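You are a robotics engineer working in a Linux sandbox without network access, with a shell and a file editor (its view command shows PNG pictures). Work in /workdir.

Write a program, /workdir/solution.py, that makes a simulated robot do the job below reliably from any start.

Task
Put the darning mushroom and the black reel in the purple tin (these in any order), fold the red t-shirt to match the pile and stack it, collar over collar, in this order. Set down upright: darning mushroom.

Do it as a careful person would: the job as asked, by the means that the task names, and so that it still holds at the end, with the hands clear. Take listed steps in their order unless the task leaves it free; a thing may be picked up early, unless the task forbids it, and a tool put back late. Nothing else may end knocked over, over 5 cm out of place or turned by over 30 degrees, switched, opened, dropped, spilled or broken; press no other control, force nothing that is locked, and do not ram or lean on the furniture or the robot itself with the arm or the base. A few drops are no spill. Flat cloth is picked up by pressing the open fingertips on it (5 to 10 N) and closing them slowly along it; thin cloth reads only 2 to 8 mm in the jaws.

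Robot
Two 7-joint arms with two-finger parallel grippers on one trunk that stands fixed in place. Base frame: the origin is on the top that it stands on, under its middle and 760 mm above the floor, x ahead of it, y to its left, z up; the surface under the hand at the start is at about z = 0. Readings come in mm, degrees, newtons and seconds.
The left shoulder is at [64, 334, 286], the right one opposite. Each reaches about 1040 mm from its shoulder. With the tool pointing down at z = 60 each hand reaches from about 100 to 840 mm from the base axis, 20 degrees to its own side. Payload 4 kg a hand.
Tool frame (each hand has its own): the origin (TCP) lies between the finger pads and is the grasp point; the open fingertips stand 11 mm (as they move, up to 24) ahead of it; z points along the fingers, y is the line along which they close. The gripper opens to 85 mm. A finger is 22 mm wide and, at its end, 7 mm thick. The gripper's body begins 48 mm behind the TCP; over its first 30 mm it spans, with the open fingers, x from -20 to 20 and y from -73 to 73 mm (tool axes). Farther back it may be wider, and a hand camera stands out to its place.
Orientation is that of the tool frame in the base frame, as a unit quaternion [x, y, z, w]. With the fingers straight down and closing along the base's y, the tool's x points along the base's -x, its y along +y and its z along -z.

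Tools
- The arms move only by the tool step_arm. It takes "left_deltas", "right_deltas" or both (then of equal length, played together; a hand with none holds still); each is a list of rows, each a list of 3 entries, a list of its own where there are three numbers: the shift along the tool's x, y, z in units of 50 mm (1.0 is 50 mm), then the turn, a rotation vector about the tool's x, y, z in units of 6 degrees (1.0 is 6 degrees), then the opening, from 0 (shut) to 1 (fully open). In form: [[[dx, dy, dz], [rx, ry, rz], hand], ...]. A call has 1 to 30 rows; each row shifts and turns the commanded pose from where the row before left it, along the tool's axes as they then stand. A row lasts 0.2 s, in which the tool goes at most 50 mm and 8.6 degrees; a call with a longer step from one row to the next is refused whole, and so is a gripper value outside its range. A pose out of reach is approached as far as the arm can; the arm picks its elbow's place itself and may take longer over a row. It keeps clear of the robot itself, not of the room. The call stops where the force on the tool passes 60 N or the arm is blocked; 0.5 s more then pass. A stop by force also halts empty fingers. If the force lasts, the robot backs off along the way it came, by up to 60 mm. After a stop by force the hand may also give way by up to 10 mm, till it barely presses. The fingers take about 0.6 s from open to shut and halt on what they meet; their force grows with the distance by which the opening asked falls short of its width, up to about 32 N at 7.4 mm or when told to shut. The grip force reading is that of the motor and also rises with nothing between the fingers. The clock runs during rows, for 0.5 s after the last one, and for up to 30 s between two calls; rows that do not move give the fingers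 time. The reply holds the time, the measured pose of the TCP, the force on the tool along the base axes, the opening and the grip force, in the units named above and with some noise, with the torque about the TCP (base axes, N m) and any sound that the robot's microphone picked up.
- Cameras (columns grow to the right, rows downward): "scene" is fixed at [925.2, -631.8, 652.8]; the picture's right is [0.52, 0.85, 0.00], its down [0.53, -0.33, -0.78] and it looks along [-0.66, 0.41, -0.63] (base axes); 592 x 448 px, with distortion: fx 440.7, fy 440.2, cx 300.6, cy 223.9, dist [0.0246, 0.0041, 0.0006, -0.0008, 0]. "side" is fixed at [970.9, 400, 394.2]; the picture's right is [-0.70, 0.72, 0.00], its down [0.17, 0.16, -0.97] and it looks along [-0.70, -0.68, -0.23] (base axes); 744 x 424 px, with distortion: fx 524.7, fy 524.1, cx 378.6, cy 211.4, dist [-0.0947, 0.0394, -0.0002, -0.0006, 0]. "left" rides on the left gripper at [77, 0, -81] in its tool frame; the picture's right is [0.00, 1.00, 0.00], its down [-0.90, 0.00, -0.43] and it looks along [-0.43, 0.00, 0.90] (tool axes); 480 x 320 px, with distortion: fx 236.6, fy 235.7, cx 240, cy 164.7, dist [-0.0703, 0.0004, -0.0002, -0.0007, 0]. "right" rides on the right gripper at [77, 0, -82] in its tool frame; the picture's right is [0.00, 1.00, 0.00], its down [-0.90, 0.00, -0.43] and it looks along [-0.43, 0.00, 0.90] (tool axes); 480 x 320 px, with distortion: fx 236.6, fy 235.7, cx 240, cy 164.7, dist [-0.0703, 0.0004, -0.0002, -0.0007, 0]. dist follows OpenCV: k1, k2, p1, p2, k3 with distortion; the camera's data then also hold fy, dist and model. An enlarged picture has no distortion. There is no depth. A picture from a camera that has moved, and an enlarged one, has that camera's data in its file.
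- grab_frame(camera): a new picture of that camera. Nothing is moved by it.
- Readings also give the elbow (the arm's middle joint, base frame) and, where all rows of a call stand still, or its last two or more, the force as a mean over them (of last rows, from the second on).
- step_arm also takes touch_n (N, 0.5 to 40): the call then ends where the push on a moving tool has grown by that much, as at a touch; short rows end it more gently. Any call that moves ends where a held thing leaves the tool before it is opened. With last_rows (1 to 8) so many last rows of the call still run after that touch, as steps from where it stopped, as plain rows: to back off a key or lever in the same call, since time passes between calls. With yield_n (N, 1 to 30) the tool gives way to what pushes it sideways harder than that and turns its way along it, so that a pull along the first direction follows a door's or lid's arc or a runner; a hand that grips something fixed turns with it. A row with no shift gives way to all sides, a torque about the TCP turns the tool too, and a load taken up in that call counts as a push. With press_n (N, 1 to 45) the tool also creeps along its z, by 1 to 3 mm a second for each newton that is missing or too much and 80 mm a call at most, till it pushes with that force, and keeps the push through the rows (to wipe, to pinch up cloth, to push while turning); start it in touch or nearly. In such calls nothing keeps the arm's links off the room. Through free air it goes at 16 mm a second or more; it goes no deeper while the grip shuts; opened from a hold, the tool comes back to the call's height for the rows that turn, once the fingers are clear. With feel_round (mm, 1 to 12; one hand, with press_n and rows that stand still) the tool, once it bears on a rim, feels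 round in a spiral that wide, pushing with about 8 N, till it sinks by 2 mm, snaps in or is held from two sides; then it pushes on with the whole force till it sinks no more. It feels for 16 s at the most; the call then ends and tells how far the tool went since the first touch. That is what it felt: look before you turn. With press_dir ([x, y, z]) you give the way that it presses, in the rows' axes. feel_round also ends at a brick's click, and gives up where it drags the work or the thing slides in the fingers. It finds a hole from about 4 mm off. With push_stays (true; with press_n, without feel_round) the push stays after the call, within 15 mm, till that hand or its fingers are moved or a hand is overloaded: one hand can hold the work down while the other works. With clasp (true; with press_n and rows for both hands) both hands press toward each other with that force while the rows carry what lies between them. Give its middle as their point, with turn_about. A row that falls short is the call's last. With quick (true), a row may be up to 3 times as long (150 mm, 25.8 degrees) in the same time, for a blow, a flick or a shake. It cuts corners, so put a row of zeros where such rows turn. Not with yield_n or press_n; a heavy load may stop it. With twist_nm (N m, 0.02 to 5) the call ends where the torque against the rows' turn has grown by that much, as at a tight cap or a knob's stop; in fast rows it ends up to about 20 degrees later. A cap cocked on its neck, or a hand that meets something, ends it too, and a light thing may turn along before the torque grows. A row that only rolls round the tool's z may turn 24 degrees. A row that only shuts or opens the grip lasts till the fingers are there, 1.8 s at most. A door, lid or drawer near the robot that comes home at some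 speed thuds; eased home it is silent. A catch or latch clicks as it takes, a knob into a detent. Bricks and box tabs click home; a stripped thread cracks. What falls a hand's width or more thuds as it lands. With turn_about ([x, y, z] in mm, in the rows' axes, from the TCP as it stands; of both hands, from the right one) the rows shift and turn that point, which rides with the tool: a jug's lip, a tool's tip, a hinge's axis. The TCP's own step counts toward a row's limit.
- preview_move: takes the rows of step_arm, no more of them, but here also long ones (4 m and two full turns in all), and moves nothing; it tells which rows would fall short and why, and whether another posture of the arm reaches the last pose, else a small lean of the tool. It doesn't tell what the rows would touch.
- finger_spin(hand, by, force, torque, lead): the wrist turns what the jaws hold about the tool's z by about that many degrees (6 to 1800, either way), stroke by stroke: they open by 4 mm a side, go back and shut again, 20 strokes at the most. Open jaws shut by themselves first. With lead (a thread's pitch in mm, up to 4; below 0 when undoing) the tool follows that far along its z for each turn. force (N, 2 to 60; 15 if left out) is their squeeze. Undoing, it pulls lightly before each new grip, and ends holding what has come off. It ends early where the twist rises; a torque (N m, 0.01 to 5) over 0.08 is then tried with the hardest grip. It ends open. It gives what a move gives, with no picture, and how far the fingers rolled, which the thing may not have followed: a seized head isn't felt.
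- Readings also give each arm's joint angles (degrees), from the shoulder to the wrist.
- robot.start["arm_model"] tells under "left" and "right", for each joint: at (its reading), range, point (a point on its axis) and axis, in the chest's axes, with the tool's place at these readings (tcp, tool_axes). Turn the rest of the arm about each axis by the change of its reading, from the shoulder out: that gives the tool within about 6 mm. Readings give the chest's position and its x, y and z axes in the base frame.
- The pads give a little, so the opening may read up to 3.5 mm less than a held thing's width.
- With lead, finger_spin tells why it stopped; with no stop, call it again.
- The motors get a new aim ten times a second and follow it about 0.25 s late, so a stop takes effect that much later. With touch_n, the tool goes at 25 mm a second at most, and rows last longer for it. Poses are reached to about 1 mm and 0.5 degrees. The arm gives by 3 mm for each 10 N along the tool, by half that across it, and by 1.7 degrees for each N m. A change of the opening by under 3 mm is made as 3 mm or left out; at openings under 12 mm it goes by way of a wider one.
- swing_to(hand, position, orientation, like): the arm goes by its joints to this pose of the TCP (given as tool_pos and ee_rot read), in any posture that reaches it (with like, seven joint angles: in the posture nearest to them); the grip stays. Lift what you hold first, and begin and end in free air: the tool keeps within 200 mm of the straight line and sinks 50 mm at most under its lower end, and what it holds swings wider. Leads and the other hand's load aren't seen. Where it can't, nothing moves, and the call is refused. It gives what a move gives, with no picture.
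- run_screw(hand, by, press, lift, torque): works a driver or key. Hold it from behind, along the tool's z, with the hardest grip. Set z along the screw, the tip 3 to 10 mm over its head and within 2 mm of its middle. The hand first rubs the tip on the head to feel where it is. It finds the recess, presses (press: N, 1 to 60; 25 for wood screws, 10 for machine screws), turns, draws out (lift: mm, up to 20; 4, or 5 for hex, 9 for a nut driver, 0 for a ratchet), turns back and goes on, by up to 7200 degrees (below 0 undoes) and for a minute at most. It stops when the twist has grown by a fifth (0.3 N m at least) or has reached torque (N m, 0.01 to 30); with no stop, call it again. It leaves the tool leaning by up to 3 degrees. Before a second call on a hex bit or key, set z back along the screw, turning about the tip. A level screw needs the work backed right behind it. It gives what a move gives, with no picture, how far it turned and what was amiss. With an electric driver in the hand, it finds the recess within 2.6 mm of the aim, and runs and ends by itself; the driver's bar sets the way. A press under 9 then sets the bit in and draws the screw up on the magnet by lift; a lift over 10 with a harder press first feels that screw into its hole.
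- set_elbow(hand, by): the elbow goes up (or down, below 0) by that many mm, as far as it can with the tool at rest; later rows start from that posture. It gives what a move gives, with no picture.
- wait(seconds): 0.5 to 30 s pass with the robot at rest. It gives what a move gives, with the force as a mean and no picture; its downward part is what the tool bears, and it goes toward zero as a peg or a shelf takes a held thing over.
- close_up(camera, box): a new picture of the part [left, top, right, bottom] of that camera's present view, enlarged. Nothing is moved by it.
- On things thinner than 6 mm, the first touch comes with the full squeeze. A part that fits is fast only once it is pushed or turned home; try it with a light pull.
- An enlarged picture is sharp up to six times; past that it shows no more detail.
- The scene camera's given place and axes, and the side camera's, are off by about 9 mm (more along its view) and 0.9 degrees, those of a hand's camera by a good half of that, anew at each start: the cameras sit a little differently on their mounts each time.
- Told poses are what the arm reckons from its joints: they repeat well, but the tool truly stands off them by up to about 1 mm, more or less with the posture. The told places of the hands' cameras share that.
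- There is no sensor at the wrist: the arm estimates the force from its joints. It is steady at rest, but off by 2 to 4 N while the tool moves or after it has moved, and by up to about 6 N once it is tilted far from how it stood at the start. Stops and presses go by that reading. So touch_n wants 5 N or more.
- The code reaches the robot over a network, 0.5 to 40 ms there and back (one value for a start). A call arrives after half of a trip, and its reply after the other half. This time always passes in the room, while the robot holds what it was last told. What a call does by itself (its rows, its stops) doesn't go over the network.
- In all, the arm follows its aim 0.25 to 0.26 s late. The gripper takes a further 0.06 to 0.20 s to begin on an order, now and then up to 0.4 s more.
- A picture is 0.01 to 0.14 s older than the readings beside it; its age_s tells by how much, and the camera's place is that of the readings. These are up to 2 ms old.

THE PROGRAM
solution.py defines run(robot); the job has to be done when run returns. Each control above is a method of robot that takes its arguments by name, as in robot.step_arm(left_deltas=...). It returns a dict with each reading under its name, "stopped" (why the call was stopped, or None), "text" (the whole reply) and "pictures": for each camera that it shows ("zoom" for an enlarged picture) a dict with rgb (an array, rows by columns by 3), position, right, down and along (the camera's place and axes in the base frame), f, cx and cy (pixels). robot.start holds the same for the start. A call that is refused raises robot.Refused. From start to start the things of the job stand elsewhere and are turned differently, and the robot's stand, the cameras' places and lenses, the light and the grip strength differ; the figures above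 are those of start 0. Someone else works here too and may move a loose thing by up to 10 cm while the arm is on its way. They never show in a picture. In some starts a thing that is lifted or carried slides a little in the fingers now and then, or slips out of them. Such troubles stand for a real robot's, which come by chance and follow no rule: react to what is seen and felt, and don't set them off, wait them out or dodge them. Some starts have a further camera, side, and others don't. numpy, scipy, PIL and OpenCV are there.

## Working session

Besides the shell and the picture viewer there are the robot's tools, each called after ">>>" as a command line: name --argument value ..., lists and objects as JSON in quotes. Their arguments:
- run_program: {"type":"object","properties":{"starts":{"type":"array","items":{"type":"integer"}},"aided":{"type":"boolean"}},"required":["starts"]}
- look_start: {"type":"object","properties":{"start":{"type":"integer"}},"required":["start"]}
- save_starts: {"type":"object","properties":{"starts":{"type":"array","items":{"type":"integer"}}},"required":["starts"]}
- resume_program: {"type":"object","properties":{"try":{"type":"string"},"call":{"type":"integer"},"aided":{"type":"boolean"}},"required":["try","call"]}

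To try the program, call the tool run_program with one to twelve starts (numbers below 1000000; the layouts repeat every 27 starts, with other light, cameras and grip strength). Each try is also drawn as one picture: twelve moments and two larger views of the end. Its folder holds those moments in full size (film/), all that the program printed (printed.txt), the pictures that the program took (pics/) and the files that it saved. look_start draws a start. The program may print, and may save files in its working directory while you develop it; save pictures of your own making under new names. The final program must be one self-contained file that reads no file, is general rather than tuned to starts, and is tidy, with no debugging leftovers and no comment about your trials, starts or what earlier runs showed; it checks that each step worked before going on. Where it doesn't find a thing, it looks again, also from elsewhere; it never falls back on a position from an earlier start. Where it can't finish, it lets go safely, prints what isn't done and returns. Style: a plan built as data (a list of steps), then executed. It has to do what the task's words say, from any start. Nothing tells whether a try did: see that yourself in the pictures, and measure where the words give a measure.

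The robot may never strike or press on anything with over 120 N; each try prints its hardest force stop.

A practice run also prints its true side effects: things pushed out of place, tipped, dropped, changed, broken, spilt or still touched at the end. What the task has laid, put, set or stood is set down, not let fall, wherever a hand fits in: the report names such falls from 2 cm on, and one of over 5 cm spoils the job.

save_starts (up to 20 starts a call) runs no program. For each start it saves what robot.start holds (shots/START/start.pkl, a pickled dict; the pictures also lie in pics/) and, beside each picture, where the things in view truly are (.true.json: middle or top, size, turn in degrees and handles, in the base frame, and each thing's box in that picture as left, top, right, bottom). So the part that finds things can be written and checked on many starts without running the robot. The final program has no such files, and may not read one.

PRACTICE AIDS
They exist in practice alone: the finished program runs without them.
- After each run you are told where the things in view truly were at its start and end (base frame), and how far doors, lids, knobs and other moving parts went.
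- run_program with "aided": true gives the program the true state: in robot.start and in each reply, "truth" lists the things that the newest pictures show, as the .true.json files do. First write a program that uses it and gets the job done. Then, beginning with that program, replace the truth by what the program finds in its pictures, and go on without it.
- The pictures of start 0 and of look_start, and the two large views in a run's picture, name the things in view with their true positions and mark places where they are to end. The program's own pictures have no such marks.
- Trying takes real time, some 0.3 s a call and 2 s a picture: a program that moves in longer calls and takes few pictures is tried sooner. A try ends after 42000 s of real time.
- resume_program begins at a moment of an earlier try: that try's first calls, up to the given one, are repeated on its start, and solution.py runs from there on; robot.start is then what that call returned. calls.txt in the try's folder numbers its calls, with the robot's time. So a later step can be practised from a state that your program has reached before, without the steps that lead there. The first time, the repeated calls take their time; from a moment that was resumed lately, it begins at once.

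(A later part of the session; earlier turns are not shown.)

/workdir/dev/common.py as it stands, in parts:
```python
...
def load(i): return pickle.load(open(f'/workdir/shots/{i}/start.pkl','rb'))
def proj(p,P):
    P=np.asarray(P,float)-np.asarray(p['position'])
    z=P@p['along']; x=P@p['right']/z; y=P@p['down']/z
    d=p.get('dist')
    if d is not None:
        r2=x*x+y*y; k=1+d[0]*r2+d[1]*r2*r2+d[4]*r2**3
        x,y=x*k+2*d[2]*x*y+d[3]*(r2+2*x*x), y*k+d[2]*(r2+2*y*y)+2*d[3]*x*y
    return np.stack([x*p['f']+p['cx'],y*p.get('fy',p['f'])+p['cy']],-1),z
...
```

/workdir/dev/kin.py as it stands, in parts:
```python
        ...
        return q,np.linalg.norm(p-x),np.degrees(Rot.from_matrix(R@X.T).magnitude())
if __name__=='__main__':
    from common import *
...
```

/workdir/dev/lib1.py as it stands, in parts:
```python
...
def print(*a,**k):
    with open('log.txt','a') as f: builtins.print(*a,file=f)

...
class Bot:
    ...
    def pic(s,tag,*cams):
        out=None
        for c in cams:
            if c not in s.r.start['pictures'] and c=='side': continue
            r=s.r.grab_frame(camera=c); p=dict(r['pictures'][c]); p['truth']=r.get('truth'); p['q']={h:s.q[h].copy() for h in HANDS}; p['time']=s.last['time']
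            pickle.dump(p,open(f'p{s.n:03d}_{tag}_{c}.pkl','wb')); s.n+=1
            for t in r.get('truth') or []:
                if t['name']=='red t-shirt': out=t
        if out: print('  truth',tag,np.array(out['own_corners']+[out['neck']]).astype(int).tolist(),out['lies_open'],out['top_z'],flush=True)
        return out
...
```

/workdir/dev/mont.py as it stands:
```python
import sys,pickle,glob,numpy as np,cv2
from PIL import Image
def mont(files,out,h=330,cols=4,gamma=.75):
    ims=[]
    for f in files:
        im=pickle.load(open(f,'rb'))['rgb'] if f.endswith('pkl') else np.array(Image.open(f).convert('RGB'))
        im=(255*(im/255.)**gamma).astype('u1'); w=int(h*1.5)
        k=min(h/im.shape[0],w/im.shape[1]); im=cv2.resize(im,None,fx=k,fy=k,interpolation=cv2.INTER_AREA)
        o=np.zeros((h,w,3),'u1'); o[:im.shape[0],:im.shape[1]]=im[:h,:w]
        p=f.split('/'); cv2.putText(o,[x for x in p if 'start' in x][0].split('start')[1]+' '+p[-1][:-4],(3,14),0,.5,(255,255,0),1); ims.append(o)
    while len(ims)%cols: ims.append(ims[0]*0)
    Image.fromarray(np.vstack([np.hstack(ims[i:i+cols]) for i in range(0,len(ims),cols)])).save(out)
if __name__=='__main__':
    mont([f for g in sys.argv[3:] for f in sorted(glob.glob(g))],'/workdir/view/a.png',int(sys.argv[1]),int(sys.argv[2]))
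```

View /workdir/view/a.png

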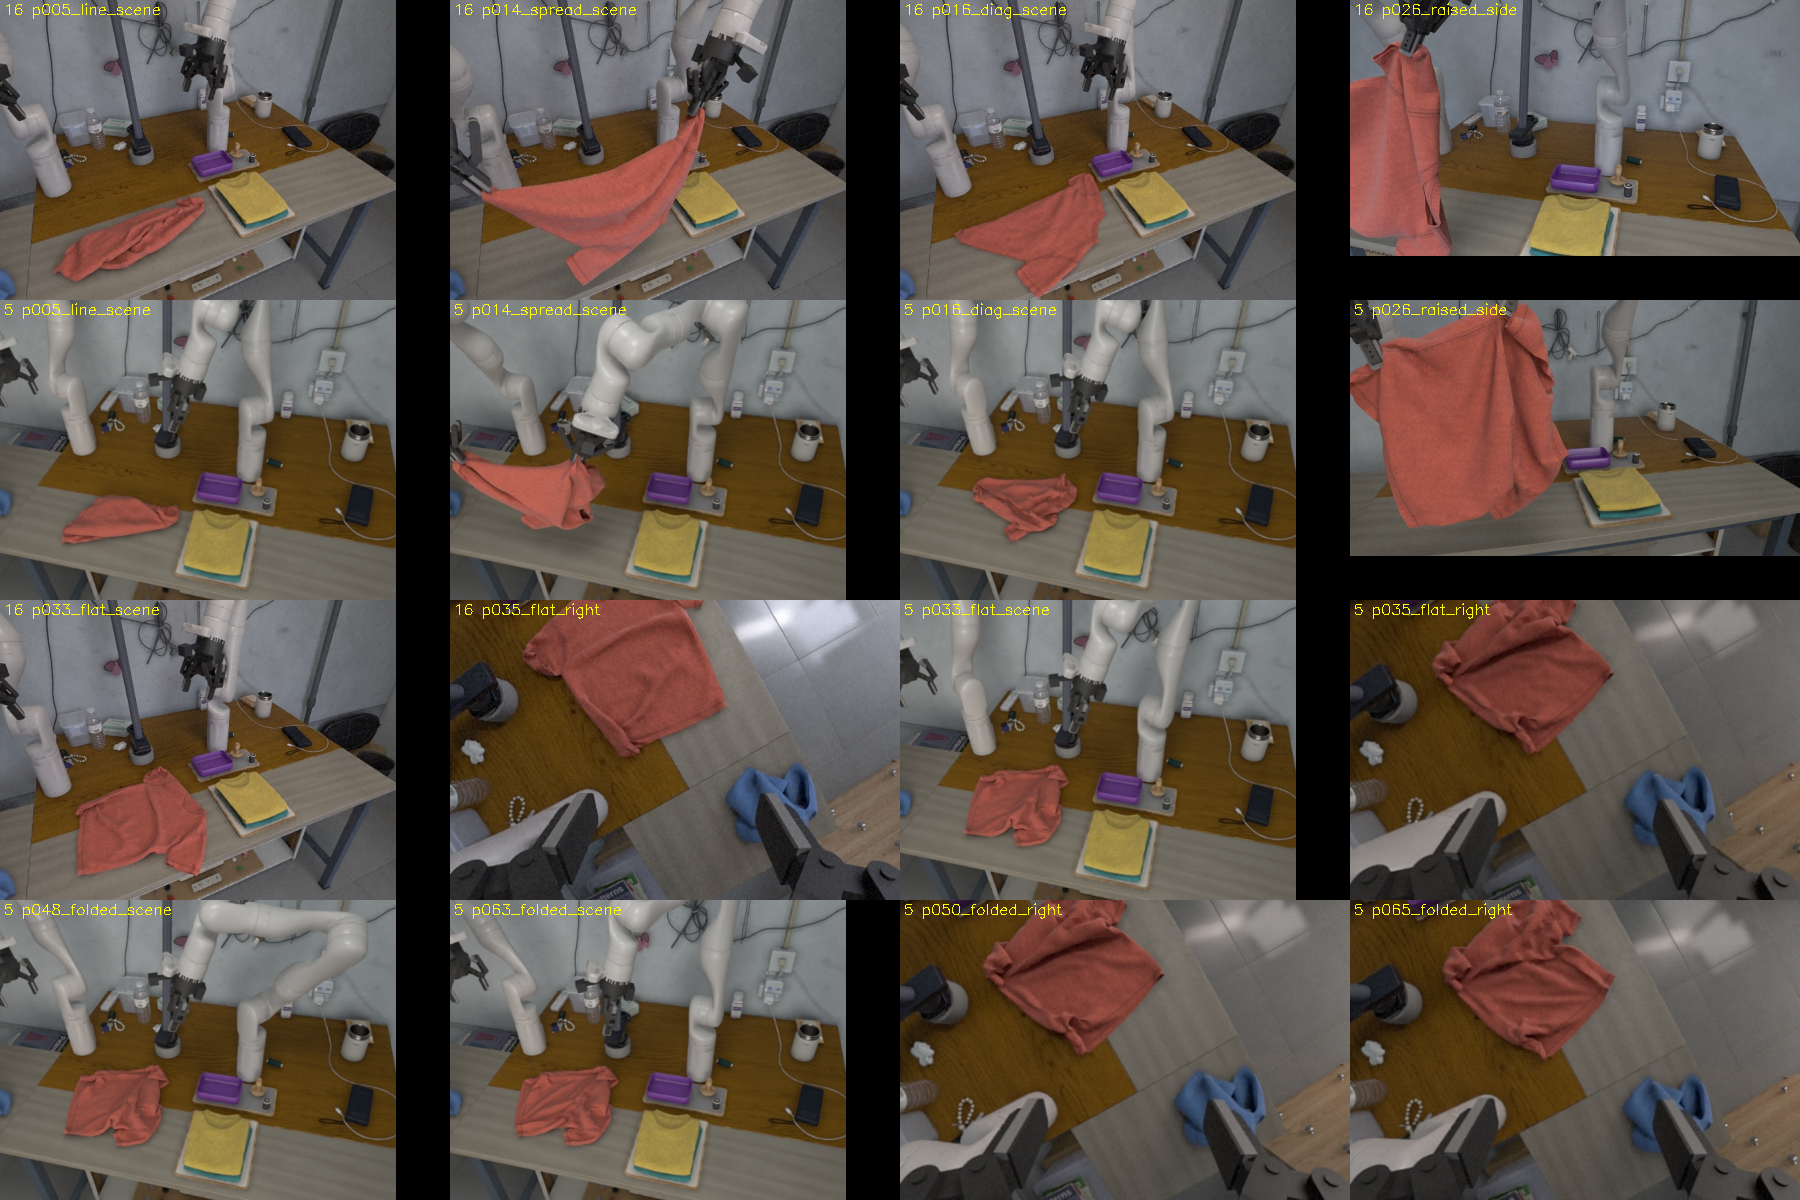

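```bash
cd /workdir; cat dev/common.py; cat > dev/top.py <<'E'
import sys,pickle,glob,numpy as np,cv2
from PIL import Image
from common import proj
def top(p,x0=40,x1=640,y0=-440,y1=220,s=2,z=5):
    xs=np.arange(x0,x1,s); ys=np.arange(y0,y1,s); Y,X=np.meshgrid(ys,xs)
    P=np.stack([X,Y,X*0+z],-1).reshape(-1,3).astype(float); uv=proj(p,P)[:,:2].reshape(X.shape+(2,)).astype('f4')
    im=cv2.remap(p['rgb'],uv[...,0],uv[...,1],cv2.INTER_LINEAR); im=(255*(im/255.)**.75).astype('u1')
    for t in p.get('truth') or []:
        if t['name']=='red t-shirt':
            for k,c in enumerate(t['own_corners']+[t['neck']]):
                q=(int((c[1]-y0)/s),int((c[0]-x0)/s)); cv2.circle(im,q,2,(0,255,0),-1); cv2.putText(im,'0123N'[k],(q[0]+3,q[1]),0,.45,(0,255,255),1)
    return im
if __name__=='__main__':
    s=float(sys.argv[1]); cols=int(sys.argv[2]); ims=[]
    for g in sys.argv[3:]:
        for f in sorted(glob.glob(g)):
            im=top(pickle.load(open(f,'rb')),s=s); p=f.split('/'); cv2.putText(im,p[-2].split('start')[1]+' '+p[-1][:-4],(3,14),0,.45,(255,255,0),1); ims.append(im)
    while len(ims)%cols: ims.append(ims[0]*0)
    Image.fromarray(np.vstack([np.hstack(ims[i:i+cols]) for i in range(0,len(ims),cols)])).save('/workdir/view/a.png')
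E
cd dev; python3 top.py 2 5 '../runs/007*/*_line_scene.pkl' '../runs/007*/*_diag_scene.pkl' '../runs/007*/*_flat_scene.pkl'
```

```text
import pickle,json,numpy as np,cv2
from PIL import Image
def load(i): return pickle.load(open(f'/workdir/shots/{i}/start.pkl','rb'))
def proj(p,P):
    P=np.asarray(P,float)-np.asarray(p['position'])
    z=P@p['along']; x=P@p['right']/z; y=P@p['down']/z
    d=p.get('dist')
    if d is not None:
        r2=x*x+y*y; k=1+d[0]*r2+d[1]*r2*r2+d[4]*r2**3
        x,y=x*k+2*d[2]*x*y+d[3]*(r2+2*x*x), y*k+d[2]*(r2+2*y*y)+2*d[3]*x*y
    return np.stack([x*p['f']+p['cx'],y*p.get('fy',p['f'])+p['cy']],-1),z
def ortho(p,x0,x1,y0,y1,s=2.,z=0):
    xs=np.arange(x1,x0,-s); ys=np.arange(y1,y0,-s)
    X,Y=np.meshgrid(xs,ys,indexing='ij')
    P=np.stack([X,Y,np.full_like(X,z)],-1)
    uv,d=proj(p,P)
    Q=P-p['position']; r=np.hypot(Q@p['right'],Q@p['down'])/np.maximum(d,1e-3)
    uv[(d<=0)|(r>1.5)]=-10
    return cv2.remap(p['rgb'],uv[...,0].astype('f'),uv[...,1].astype('f'),cv2.INTER_LINEAR)
def grid(im,x0,x1,y0,y1,s):
    im=im.copy()
    for x in range(int(np.ceil(x0/100))*100,x1,100):
        r=int((x1-x)/s); im[min(r,im.shape[0]-1),::4]=255; cv2.putText(im,str(x),(0,r),0,.4,(255,255,0),1)
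    for y in range(int(np.ceil(y0/100))*100,y1,100):
        c=int((y1-y)/s); im[::4,min(c,im.shape[1]-1)]=255; cv2.putText(im,str(y),(c,12),0,.4,(255,255,0),1)
    return imTraceback (most recent call last):
  File "/workdir/dev/top.py", line 17, in <module>
    im=top(pickle.load(open(f,'rb')),s=s); p=f.split('/'); cv2.putText(im,p[-2].split('start')[1]+' '+p[-1][:-4],(3,14),0,.45,(255,255,0),1); ims.append(im)
  File "/workdir/dev/top.py", line 6, in top
    P=np.stack([X,Y,X*0+z],-1).reshape(-1,3).astype(float); uv=proj(p,P)[:,:2].reshape(X.shape+(2,)).astype('f4')
                                                               ~~~~~~~~~^^^^^^
TypeError: tuple indices must be integers or slices, not tuple
```

View /workdir/view/a.png

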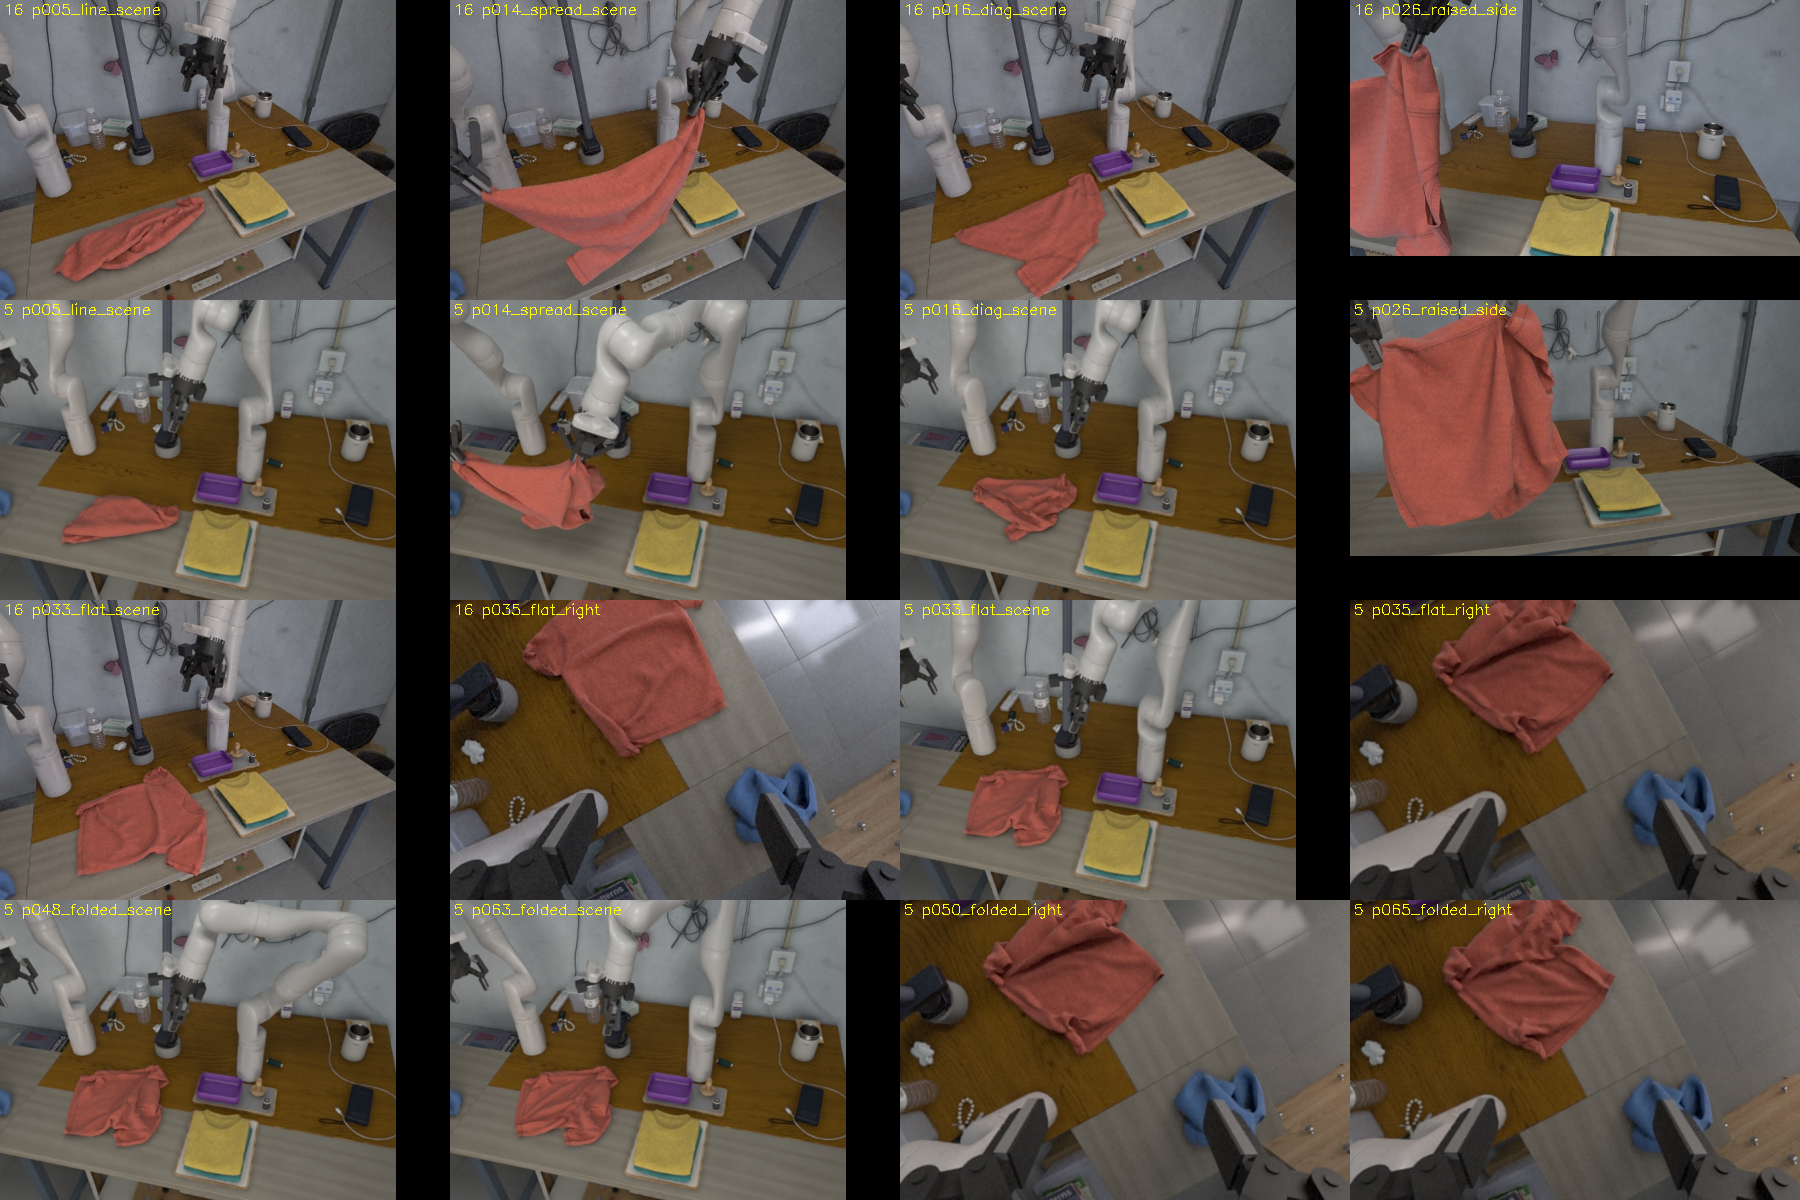

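```bash
cd /workdir/dev; sed -i 's/proj(p,P)\[:,:2\]/proj(p,P)[0]/' top.py; python3 top.py 2 5 '../runs/007*/*_line_scene.pkl' '../runs/007*/*_diag_scene.pkl' '../runs/007*/*_flat_scene.pkl' && echo ok
```

```text
ok
```

View /workdir/view/a.png

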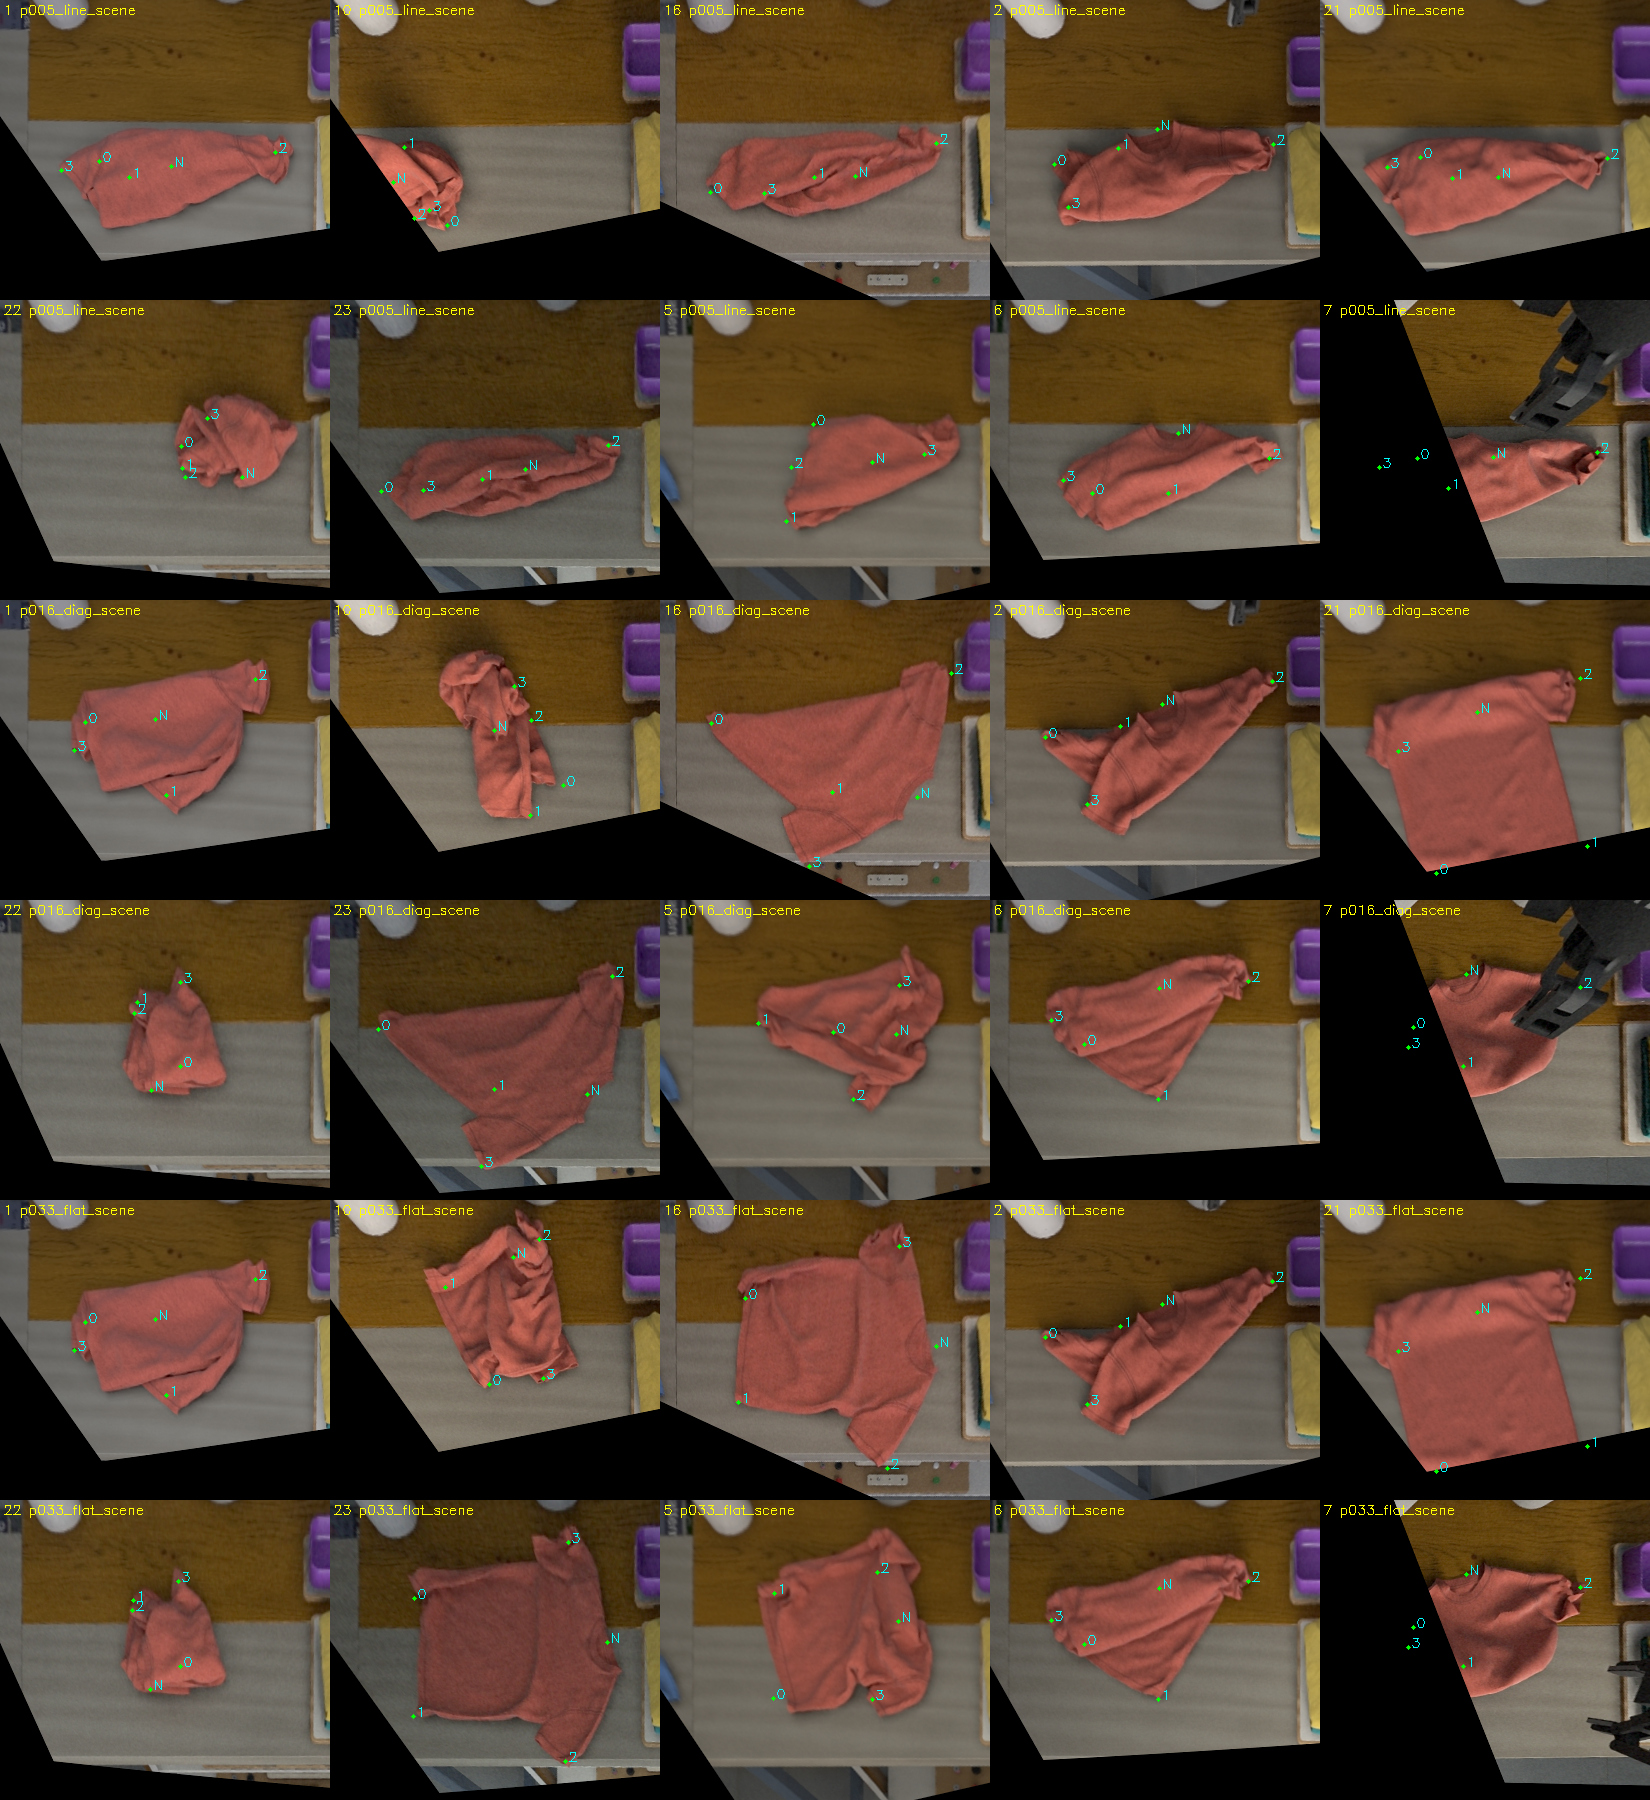

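```bash
cd /workdir; grep -v '!' runs/007_start23/log.txt | cut -c1-175 | sed -n '38,100p'; python3 dev/mont.py 300 4 'runs/007_start23/*flat_left.pkl' 'runs/007_start23/*flat_right.pkl' 'runs/007_start23/*over_scene.pkl' 'runs/007_start23/*fold[01]_*.pkl' 'runs/007_start23/*folded_[lr]*.pkl'
```

```text
side shut [79s] t=58.2  | l [ 530 -131 28] e4 F[ 0 -1 9] g4.0/10 j[ 23 76 -59 48 49 76 82] | r [ 287 -310 29] e5 F[ 1 -6 25] g4.0/9 j[ 18 35 5 132 9 30 14]
  truth side1 [[276, -320, 6], [420, -113, 2], [193, 125, 10], [559, -135, 15], [434, 71, 2]] 0.69 31.0
dist 302.77313911672593 rel {'left': np.float64(-179.4357132364144), 'right': np.float64(0.5642867635856561)}
raise [147s] t=62.6  | l [606 73 499] e6 F[ 0 0 -1] g4.0/10 j[ -6 36 -65 41 27 89 45] | r [ 637 -213 428] e7 F[0 0 0] g4.0/7 j[ 3 33 5 42 -23 96 94]
  truth raised [[643, -209, 402], [638, -222, 151], [539, 58, 46], [625, 96, 483], [646, 58, 250]] 0.17 498.0
lay [164s] t=67.5  | l [130 13 37] e2 F[ 0 -1 0] g4.0/10 j[ 54 41 -35 121 38 39 -35] | r [ 239 -266 36] e1 F[0 1 2] g4.0/8 j[ -3 38 1 134 -25 37 126]
  truth laid [[229, -263, 10], [473, -273, 5], [563, 31, 8], [145, 40, 33], [324, 115, 4]] 0.83 45.0
lay open [55s] t=69.6  | l [127 14 156] e1 F[0 1 0] g32.0/0 j[ 44 27 -47 114 23 58 -22] | r [ 233 -266 156] e1 F[ 0 2 -1] g32.0/0 j[ 1 17 6 130 -17 61 115]
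flat look [15s] t=72.1  | l [300 129 400] e1 F[0 1 1] g85.0/0 j[ 0 -13 -17 104 -22 76 55] | r [ 300 -329 400] e1 F[0 1 0] g85.3/0 j[ -8 -16 14 106 -18 86 82]
  truth flat [[236, -271, 17], [473, -273, 5], [563, 31, 8], [124, 36, 29], [324, 115, 4]] 0.87 33.0
hem 237.31203087917814 span 439.5304312559029 len 388.2000128799586
fold over [62s] t=77.1  | l [146 5 26] e3 F[0 1 7] g40.0/1 j[ 66 38 -13 119 17 32 -7] | r [ 241 -252 27] e3 F[ 2 -1 10] g40.3/2 j[ 35 45 -27 134 52 48 -15]
  truth fold0 [[235, -264, 14], [473, -273, 5], [563, 31, 8], [117, 31, 29], [324, 115, 4]] 0.87 29.0
fold shut [105s] t=79.4  | l [163 7 27] e3 F[-4 0 12] g4.0/42 j[ 64 38 -13 119 18 32 -6] | r [ 260 -250 29] e3 F[-2 -2 20] g4.7/9 j[ 34 45 -26 133 53 49 -13]
  truth fold1 [[259, -261, 14], [473, -273, 5], [563, 31, 8], [141, 27, 26], [324, 115, 4]] 0.83 27.0
fold [51s] t=80.8  | l [197 12 76] e134 F[-1 2 -2] g4.0/42 j[ 50 35 -20 113 12 45 8] | r [ 265 -248 29] e11 F[ 3 -2 3] g4.0/6 j[ 27 46 -28 128 47 53 -2]
  truth over [[263, -259, 14], [473, -273, 5], [563, 31, 8], [163, 24, 56], [326, 118, 4]] 0.79 74.0
fold open [32s] t=82.2  | l [204 12 73] e174 F[-1 2 1] g7.9/0 j[ 48 35 -21 112 11 46 10] | r [ 266 -248 31] e132 F[ 2 -1 -2] g7.9/0 j[ 23 47 -30 125 44 55 5]
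  truth let [[262, -259, 16], [473, -273, 5], [563, 31, 8], [143, 13, 10], [326, 118, 5]] 0.82 40.0
folded look [29s] t=85.3  | l [302 129 400] e2 F[1 0 1] g85.3/0 j[ 16 -12 -6 104 -18 74 51] | r [ 300 -331 401] e2 F[2 0 0] g85.0/0 j[-25 -15 3 106 -21 88 88]
  truth folded [[251, -269, 19], [473, -273, 5], [563, 31, 8], [143, 13, 10], [326, 118, 5]] 0.84 40.0
fold over [21s] t=88.7  | l [545 -2 26] e4 F[0 0 5] g40.0/2 j[ 4 55 -19 98 -57 27 124] | r [ 465 -260 26] e3 F[ 1 -2 6] g40.3/2 j[ 8 41 -12 111 31 35 50]
  truth fold0 [[251, -269, 19], [473, -272, 4], [563, 31, 8], [143, 13, 10], [326, 118, 5]] 0.84 40.0
fold shut [56s] t=90.3  | l [528 -1 27] e2 F[3 1 6] g2.5/42 j[ 3 54 -21 101 -60 24 128] | r [ 449 -263 28] e4 F[ 5 0 11] g3.2/42 j[ 9 39 -11 115 32 32 48]
  truth fold1 [[250, -271, 19], [451, -273, 5], [559, 21, 6], [143, 13, 10], [328, 117, 4]] 0.83 40.0
fold [103s] t=94.0  | l [333 -15 81] e47 F[ 1 0 -1] g2.5/41 j[ -6 82 -84 145 -45 -72 116] | r [ 435 -262 33] e6 F[ 2 -1 -1] g3.2/41 j[ 35 38 8 124 47 25 22]
  truth over [[249, -271, 19], [441, -276, 14], [364, -11, 41], [143, 13, 10], [329, 117, 4]] 0.67 71.0
fold open [38s] t=95.4  | l [331 -18 71] e98 F[-1 0 2] g12.2/0 j[ -5 86 -85 145 -44 -76 118] | r [ 438 -260 36] e125 F[ 2 -2 -1] g13.3/0 j[ 35 38 8 123 47 26 22]
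  truth let [[249, -271, 19], [448, -273, 16], [362, -22, 23], [143, 13, 10], [329, 117, 4]] 0.67 40.0
folded look [35s] t=98.4  | l [300 131 400] e1 F[ 1 1 -1] g85.3/0 j[ -40 46 -134 104 -139 -88 158] | r [ 298 -332 400] e3 F[0 0 2] g85.3/0 j[-12 -16 13 106 -19 87 85]
  truth folded [[249, -271, 19], [432, -277, 21], [362, -22, 23], [143, 13, 10], [329, 117, 4]] 0.68 40.0
wall 01:27:51
```

View /workdir/view/a.png

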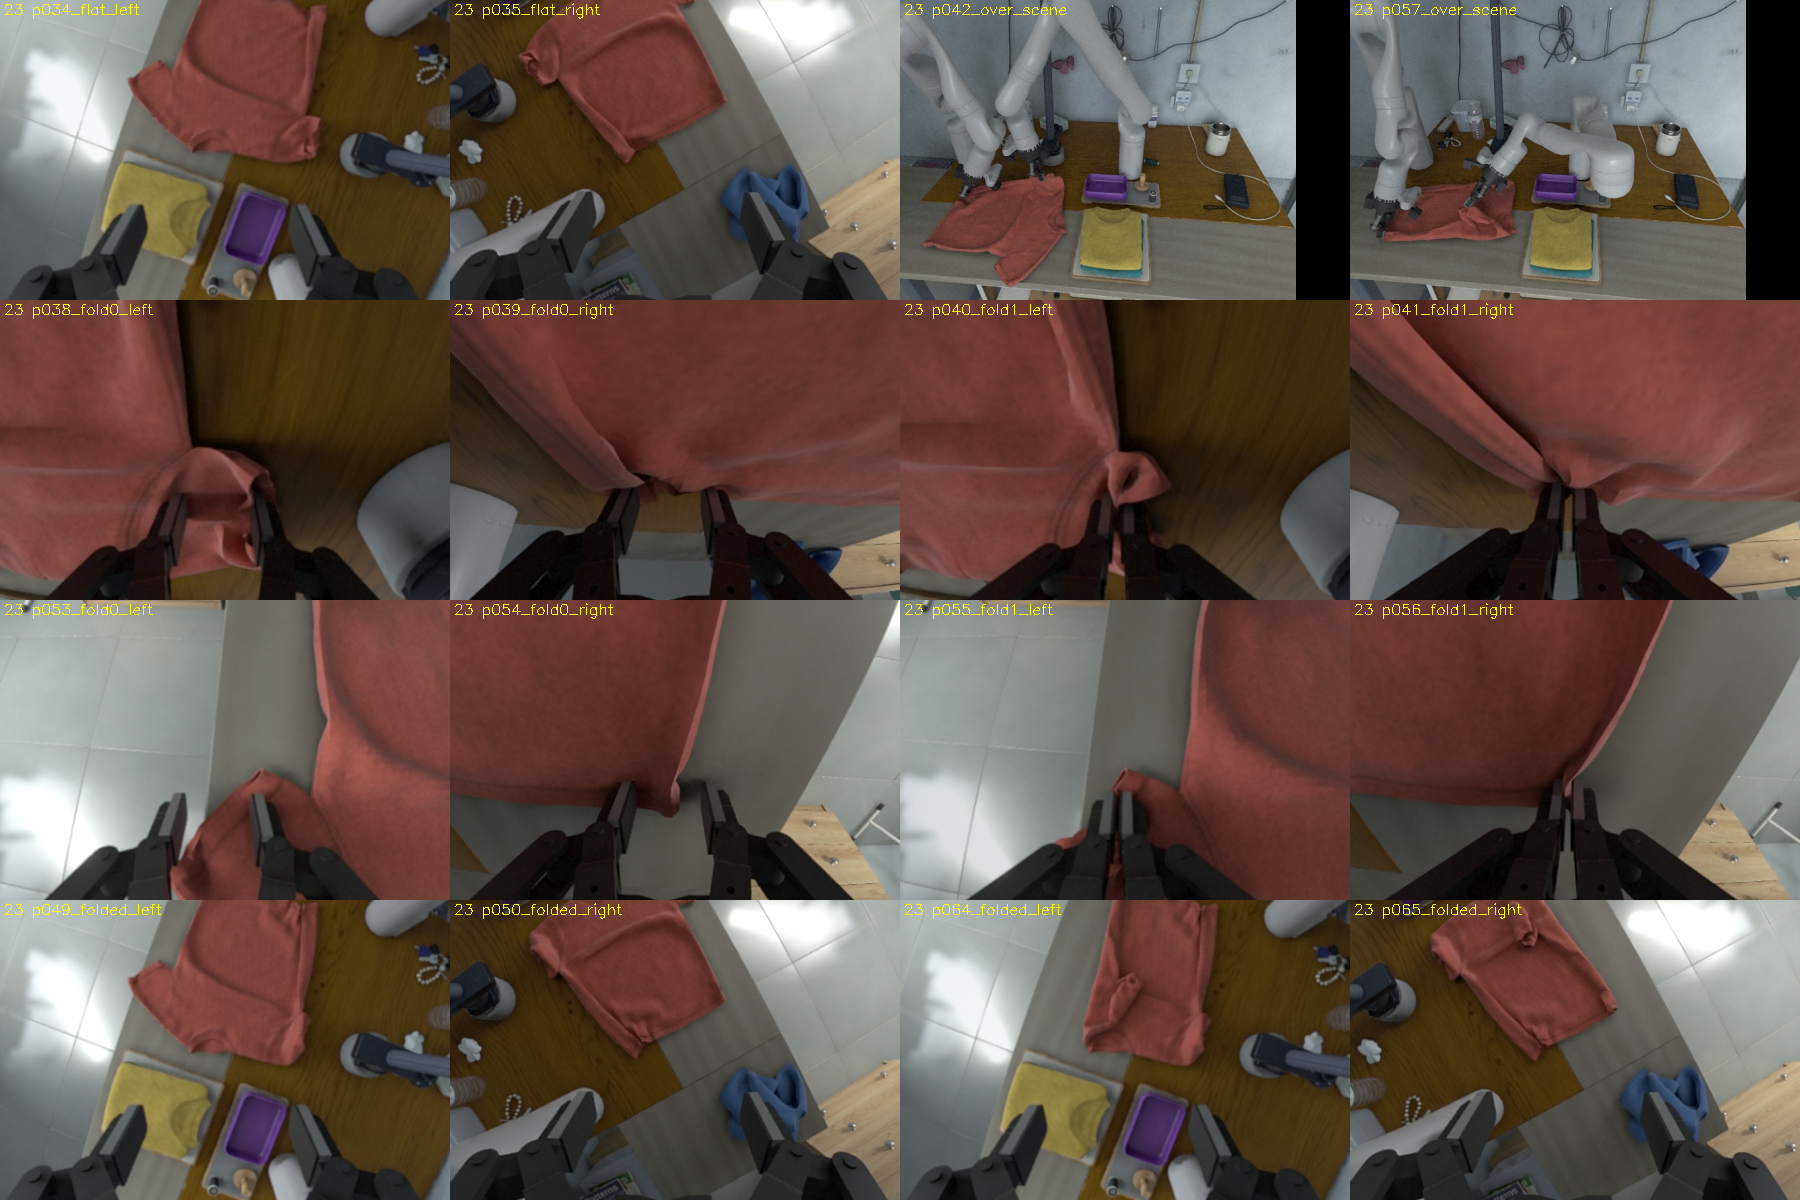

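```bash
cd /workdir; for i in 21 16 23; do grep truth runs/007_start$i/log.txt | grep -E 'diag|flat|spread'; done; grep -h '!' runs/007_start*/log.txt | grep -v 'hardest\|stops so far' | sed 's/[0-9.]\+/N/g' | sort | uniq -c | sort -rn | head -30; cd dev; python3 top.py 1 3 '../runs/007_start21/*_diag_[lr]*.pkl' '../runs/007_start21/*_diag_zleft.pkl' '../runs/007_start23/*_flat_[lr]*.pkl' '../runs/007_start23/*_flat_zleft.pkl'
```

```text
  truth spread [[639, -217, 119], [525, 54, 100], [502, 122, 438], [586, -233, 358], [532, -86, 319]] 0.2 444.0
  truth diag [[586, -207, -43], [533, 94, 4], [197, 81, 22], [342, -284, 1], [265, -126, 2]] 0.8 35.0
  truth flat [[582, -208, -44], [533, 94, 4], [197, 81, 22], [342, -284, 1], [264, -126, 2]] 0.8 34.0
  truth spread [[579, -256, 423], [542, -76, 195], [493, 164, 425], [602, -143, 122], [550, 88, 214]] 0.21 437.0
  truth diag [[286, -337, 2], [424, -95, 2], [187, 142, 13], [572, -141, 3], [435, 74, 2]] 0.7 25.0
  truth flat [[236, -270, 8], [444, -283, 5], [576, 15, 0], [132, 39, 30], [333, 112, 4]] 0.84 35.0
  truth spread [[591, -250, 416], [543, -90, 208], [496, 162, 428], [600, -144, 120], [535, 83, 213]] 0.21 438.0
  truth diag [[298, -343, 5], [419, -112, 2], [192, 124, 11], [573, -137, 3], [429, 75, 2]] 0.72 27.0
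  truth flat [[236, -271, 17], [473, -273, 5], [563, 31, 8], [124, 36, 29], [324, 115, 4]] 0.87 33.0
     42    ! left hand out of reach, approached as far as the arm can: row N (row N: the arm would meet the other arm; short by N mm and N degrees)
     34    ! right hand out of reach, approached as far as the arm can: row N (row N: the arm would meet the other arm; short by N mm and N degrees)
     10    ! stopped in row N (left hand): the arm was blocked (hand on the other arm); the commanded pose is now the measured one
      4    ! the left wrist leant on something, up to N N
      4    ! stopped in row N (right hand): the force on the tool passed its limit at N N (the readings are from after the stop) (hand on the other arm); the commanded pose is now the measured one
      4    ! stopped in row N (left hand): the force on the tool passed its limit at N N (the readings are from after the stop) (hand on the other arm); the commanded pose is now the measured one
      4    ! stopped in row N (left hand): the arm was blocked (arm near the other arm); the commanded pose is now the measured one
      4    ! left hand out of reach, approached as far as the arm can: row N (row N: joint N at its end (N is at the shoulder); short by N mm and N degrees)
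      3    ! the left forearm leant on something, up to N N
      2    ! stopped in row N (right hand): the force on the tool passed its limit at N N (the readings are from after the stop); the commanded pose is now the measured one
      2    ! stopped in row N (right hand): the arm was blocked; the commanded pose is now the measured one
      2    ! stopped in row N (left hand): the force on the tool passed its limit at N N (the readings are from after the stop); the commanded pose is now the measured one
      1    ! stopped in row N (right hand): the held thing left the tool; the commanded pose is now the measured one
      1    ! stopped in row N (right hand): the arm was blocked (hand on the other arm); the commanded pose is now the measured one
      1    ! left hand out of reach, approached as far as the arm can: row N (row N: the arm would meet the robot's body; short by N mm and N degrees)
```

View /workdir/view/a.png

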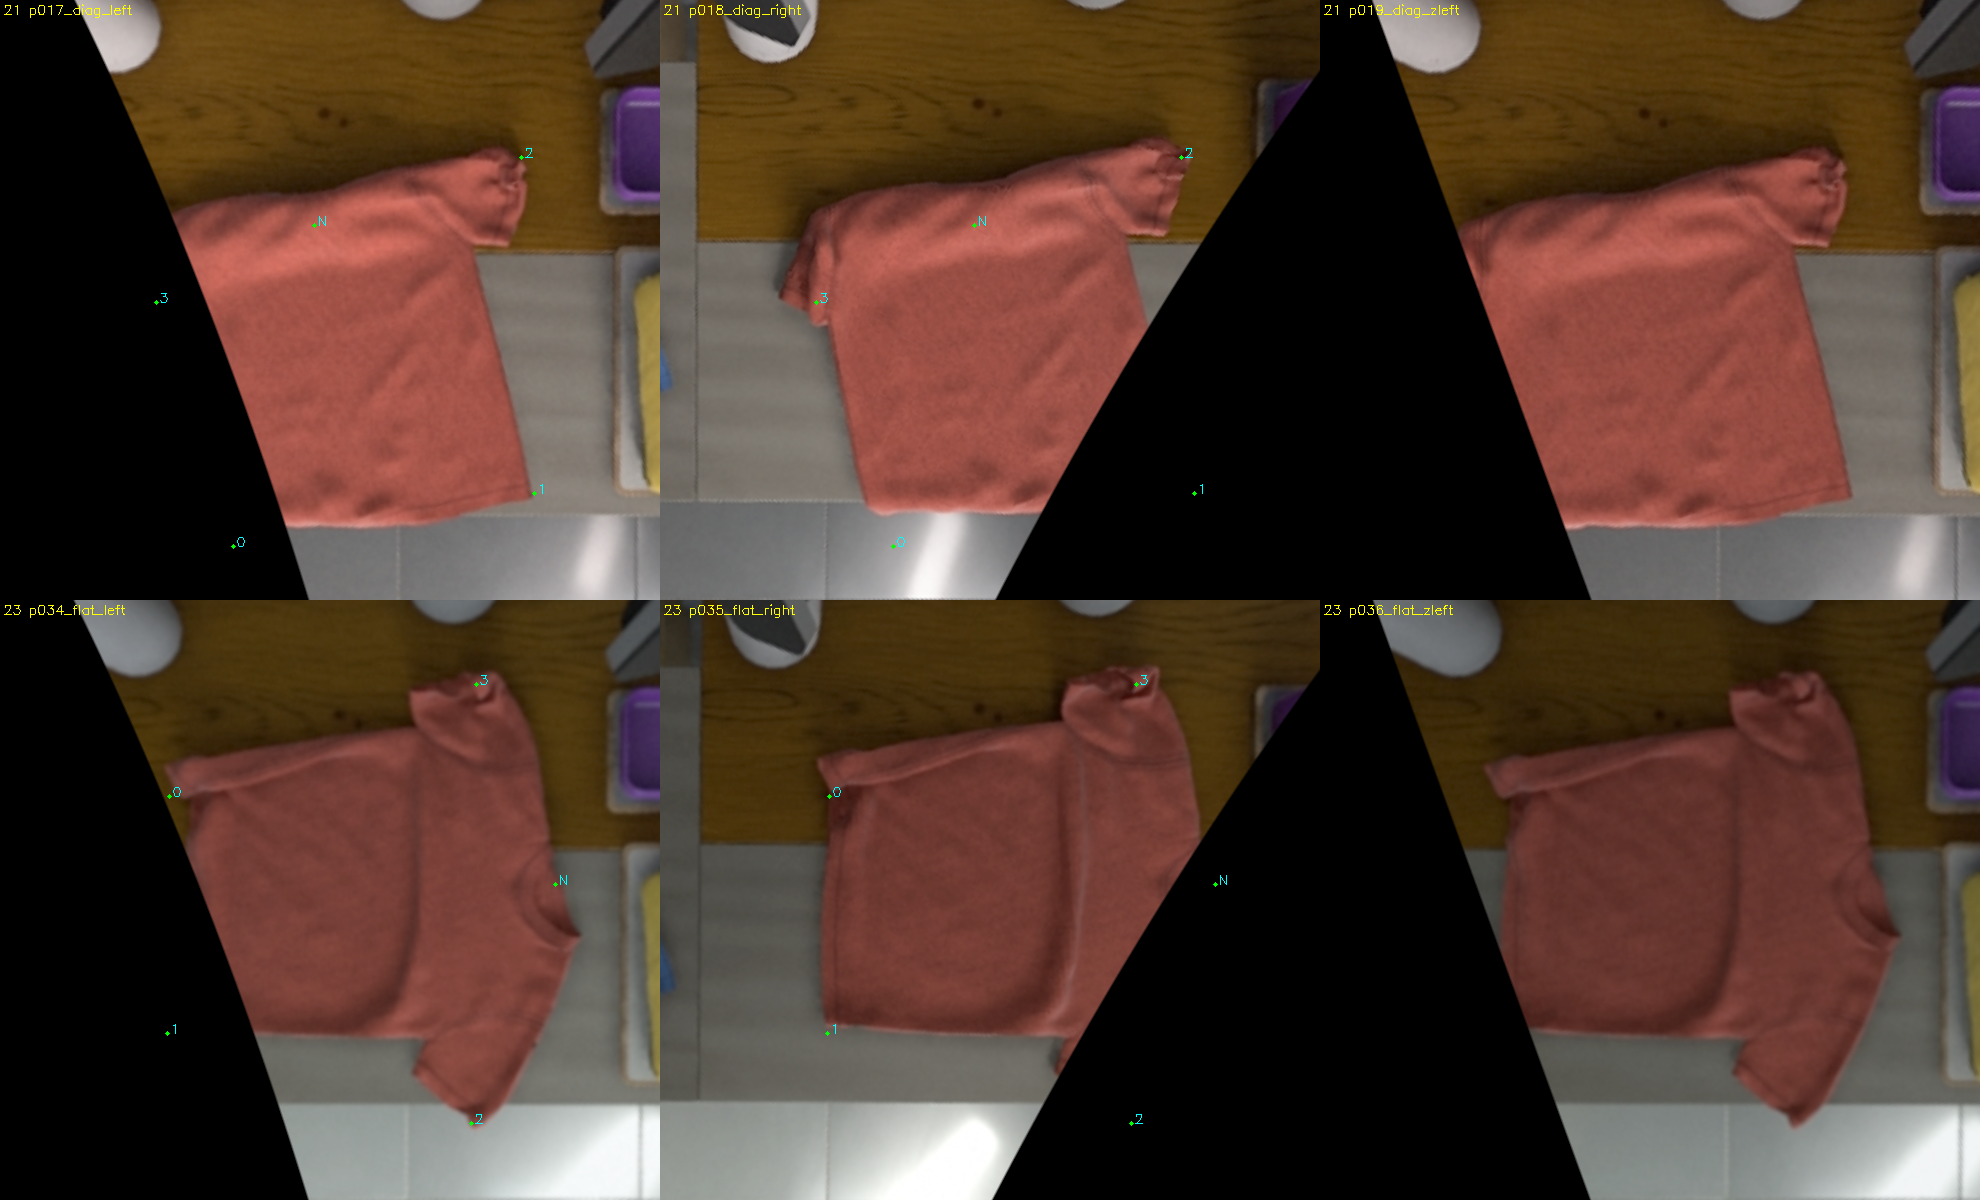

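```bash
cd /workdir; head -12 runs/007_start23/calls.txt | cut -c1-150; sed -n '48,62p' runs/007_start23/calls.txt | cut -c1-150; cat > solution.py <<'E'
import time, numpy as np
def run(robot):
    print('wall',time.strftime('%H:%M:%S'), sorted(robot.start.keys()), list(robot.start.get('pictures',{})))
    r=robot.preview_move(left_deltas=[[[0,0,-1],[0,0,0],1],[[0,-12,0],[0,0,0],1],[[0,12,0],[0,0,10],1]],right_deltas=[[[0,0,-1],[0,0,0],1]]*3)
    print({k:v for k,v in r.items()})
    r=robot.preview_move(left_deltas=[[[0,0,-1],[0,0,0],1]])
    print({k:v for k,v in r.items()})
    r=robot.set_elbow(hand='left',by=300); print(r['text'])
    r=robot.swing_to(hand='right',position=[450,-400,350],orientation=[0.7071,0.7071,0,0],like=[10,20,0,90,0,70,0]); print(r['text'])
    print('wall',time.strftime('%H:%M:%S'))
E
```

```text
1 4.2 s step_arm
2 9.1 s step_arm
3 10.8 s step_arm
4 10.9 s grab_frame
5 12.4 s step_arm
6 12.4 s grab_frame
7 16.6 s step_arm
8 16.6 s grab_frame
9 16.6 s grab_frame
10 16.7 s grab_frame
11 22.8 s step_arm
12 24.7 s step_arm
48 62.6 s grab_frame
49 62.6 s grab_frame
50 62.7 s grab_frame
51 62.7 s grab_frame
52 67.5 s step_arm
53 67.5 s grab_frame
54 67.6 s grab_frame
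55 67.6 s grab_frame
56 67.6 s grab_frame
57 69.6 s step_arm
58 72.1 s step_arm
59 72.1 s grab_frame
60 72.2 s grab_frame
61 72.2 s grab_frame
62 72.2 s close_up
```

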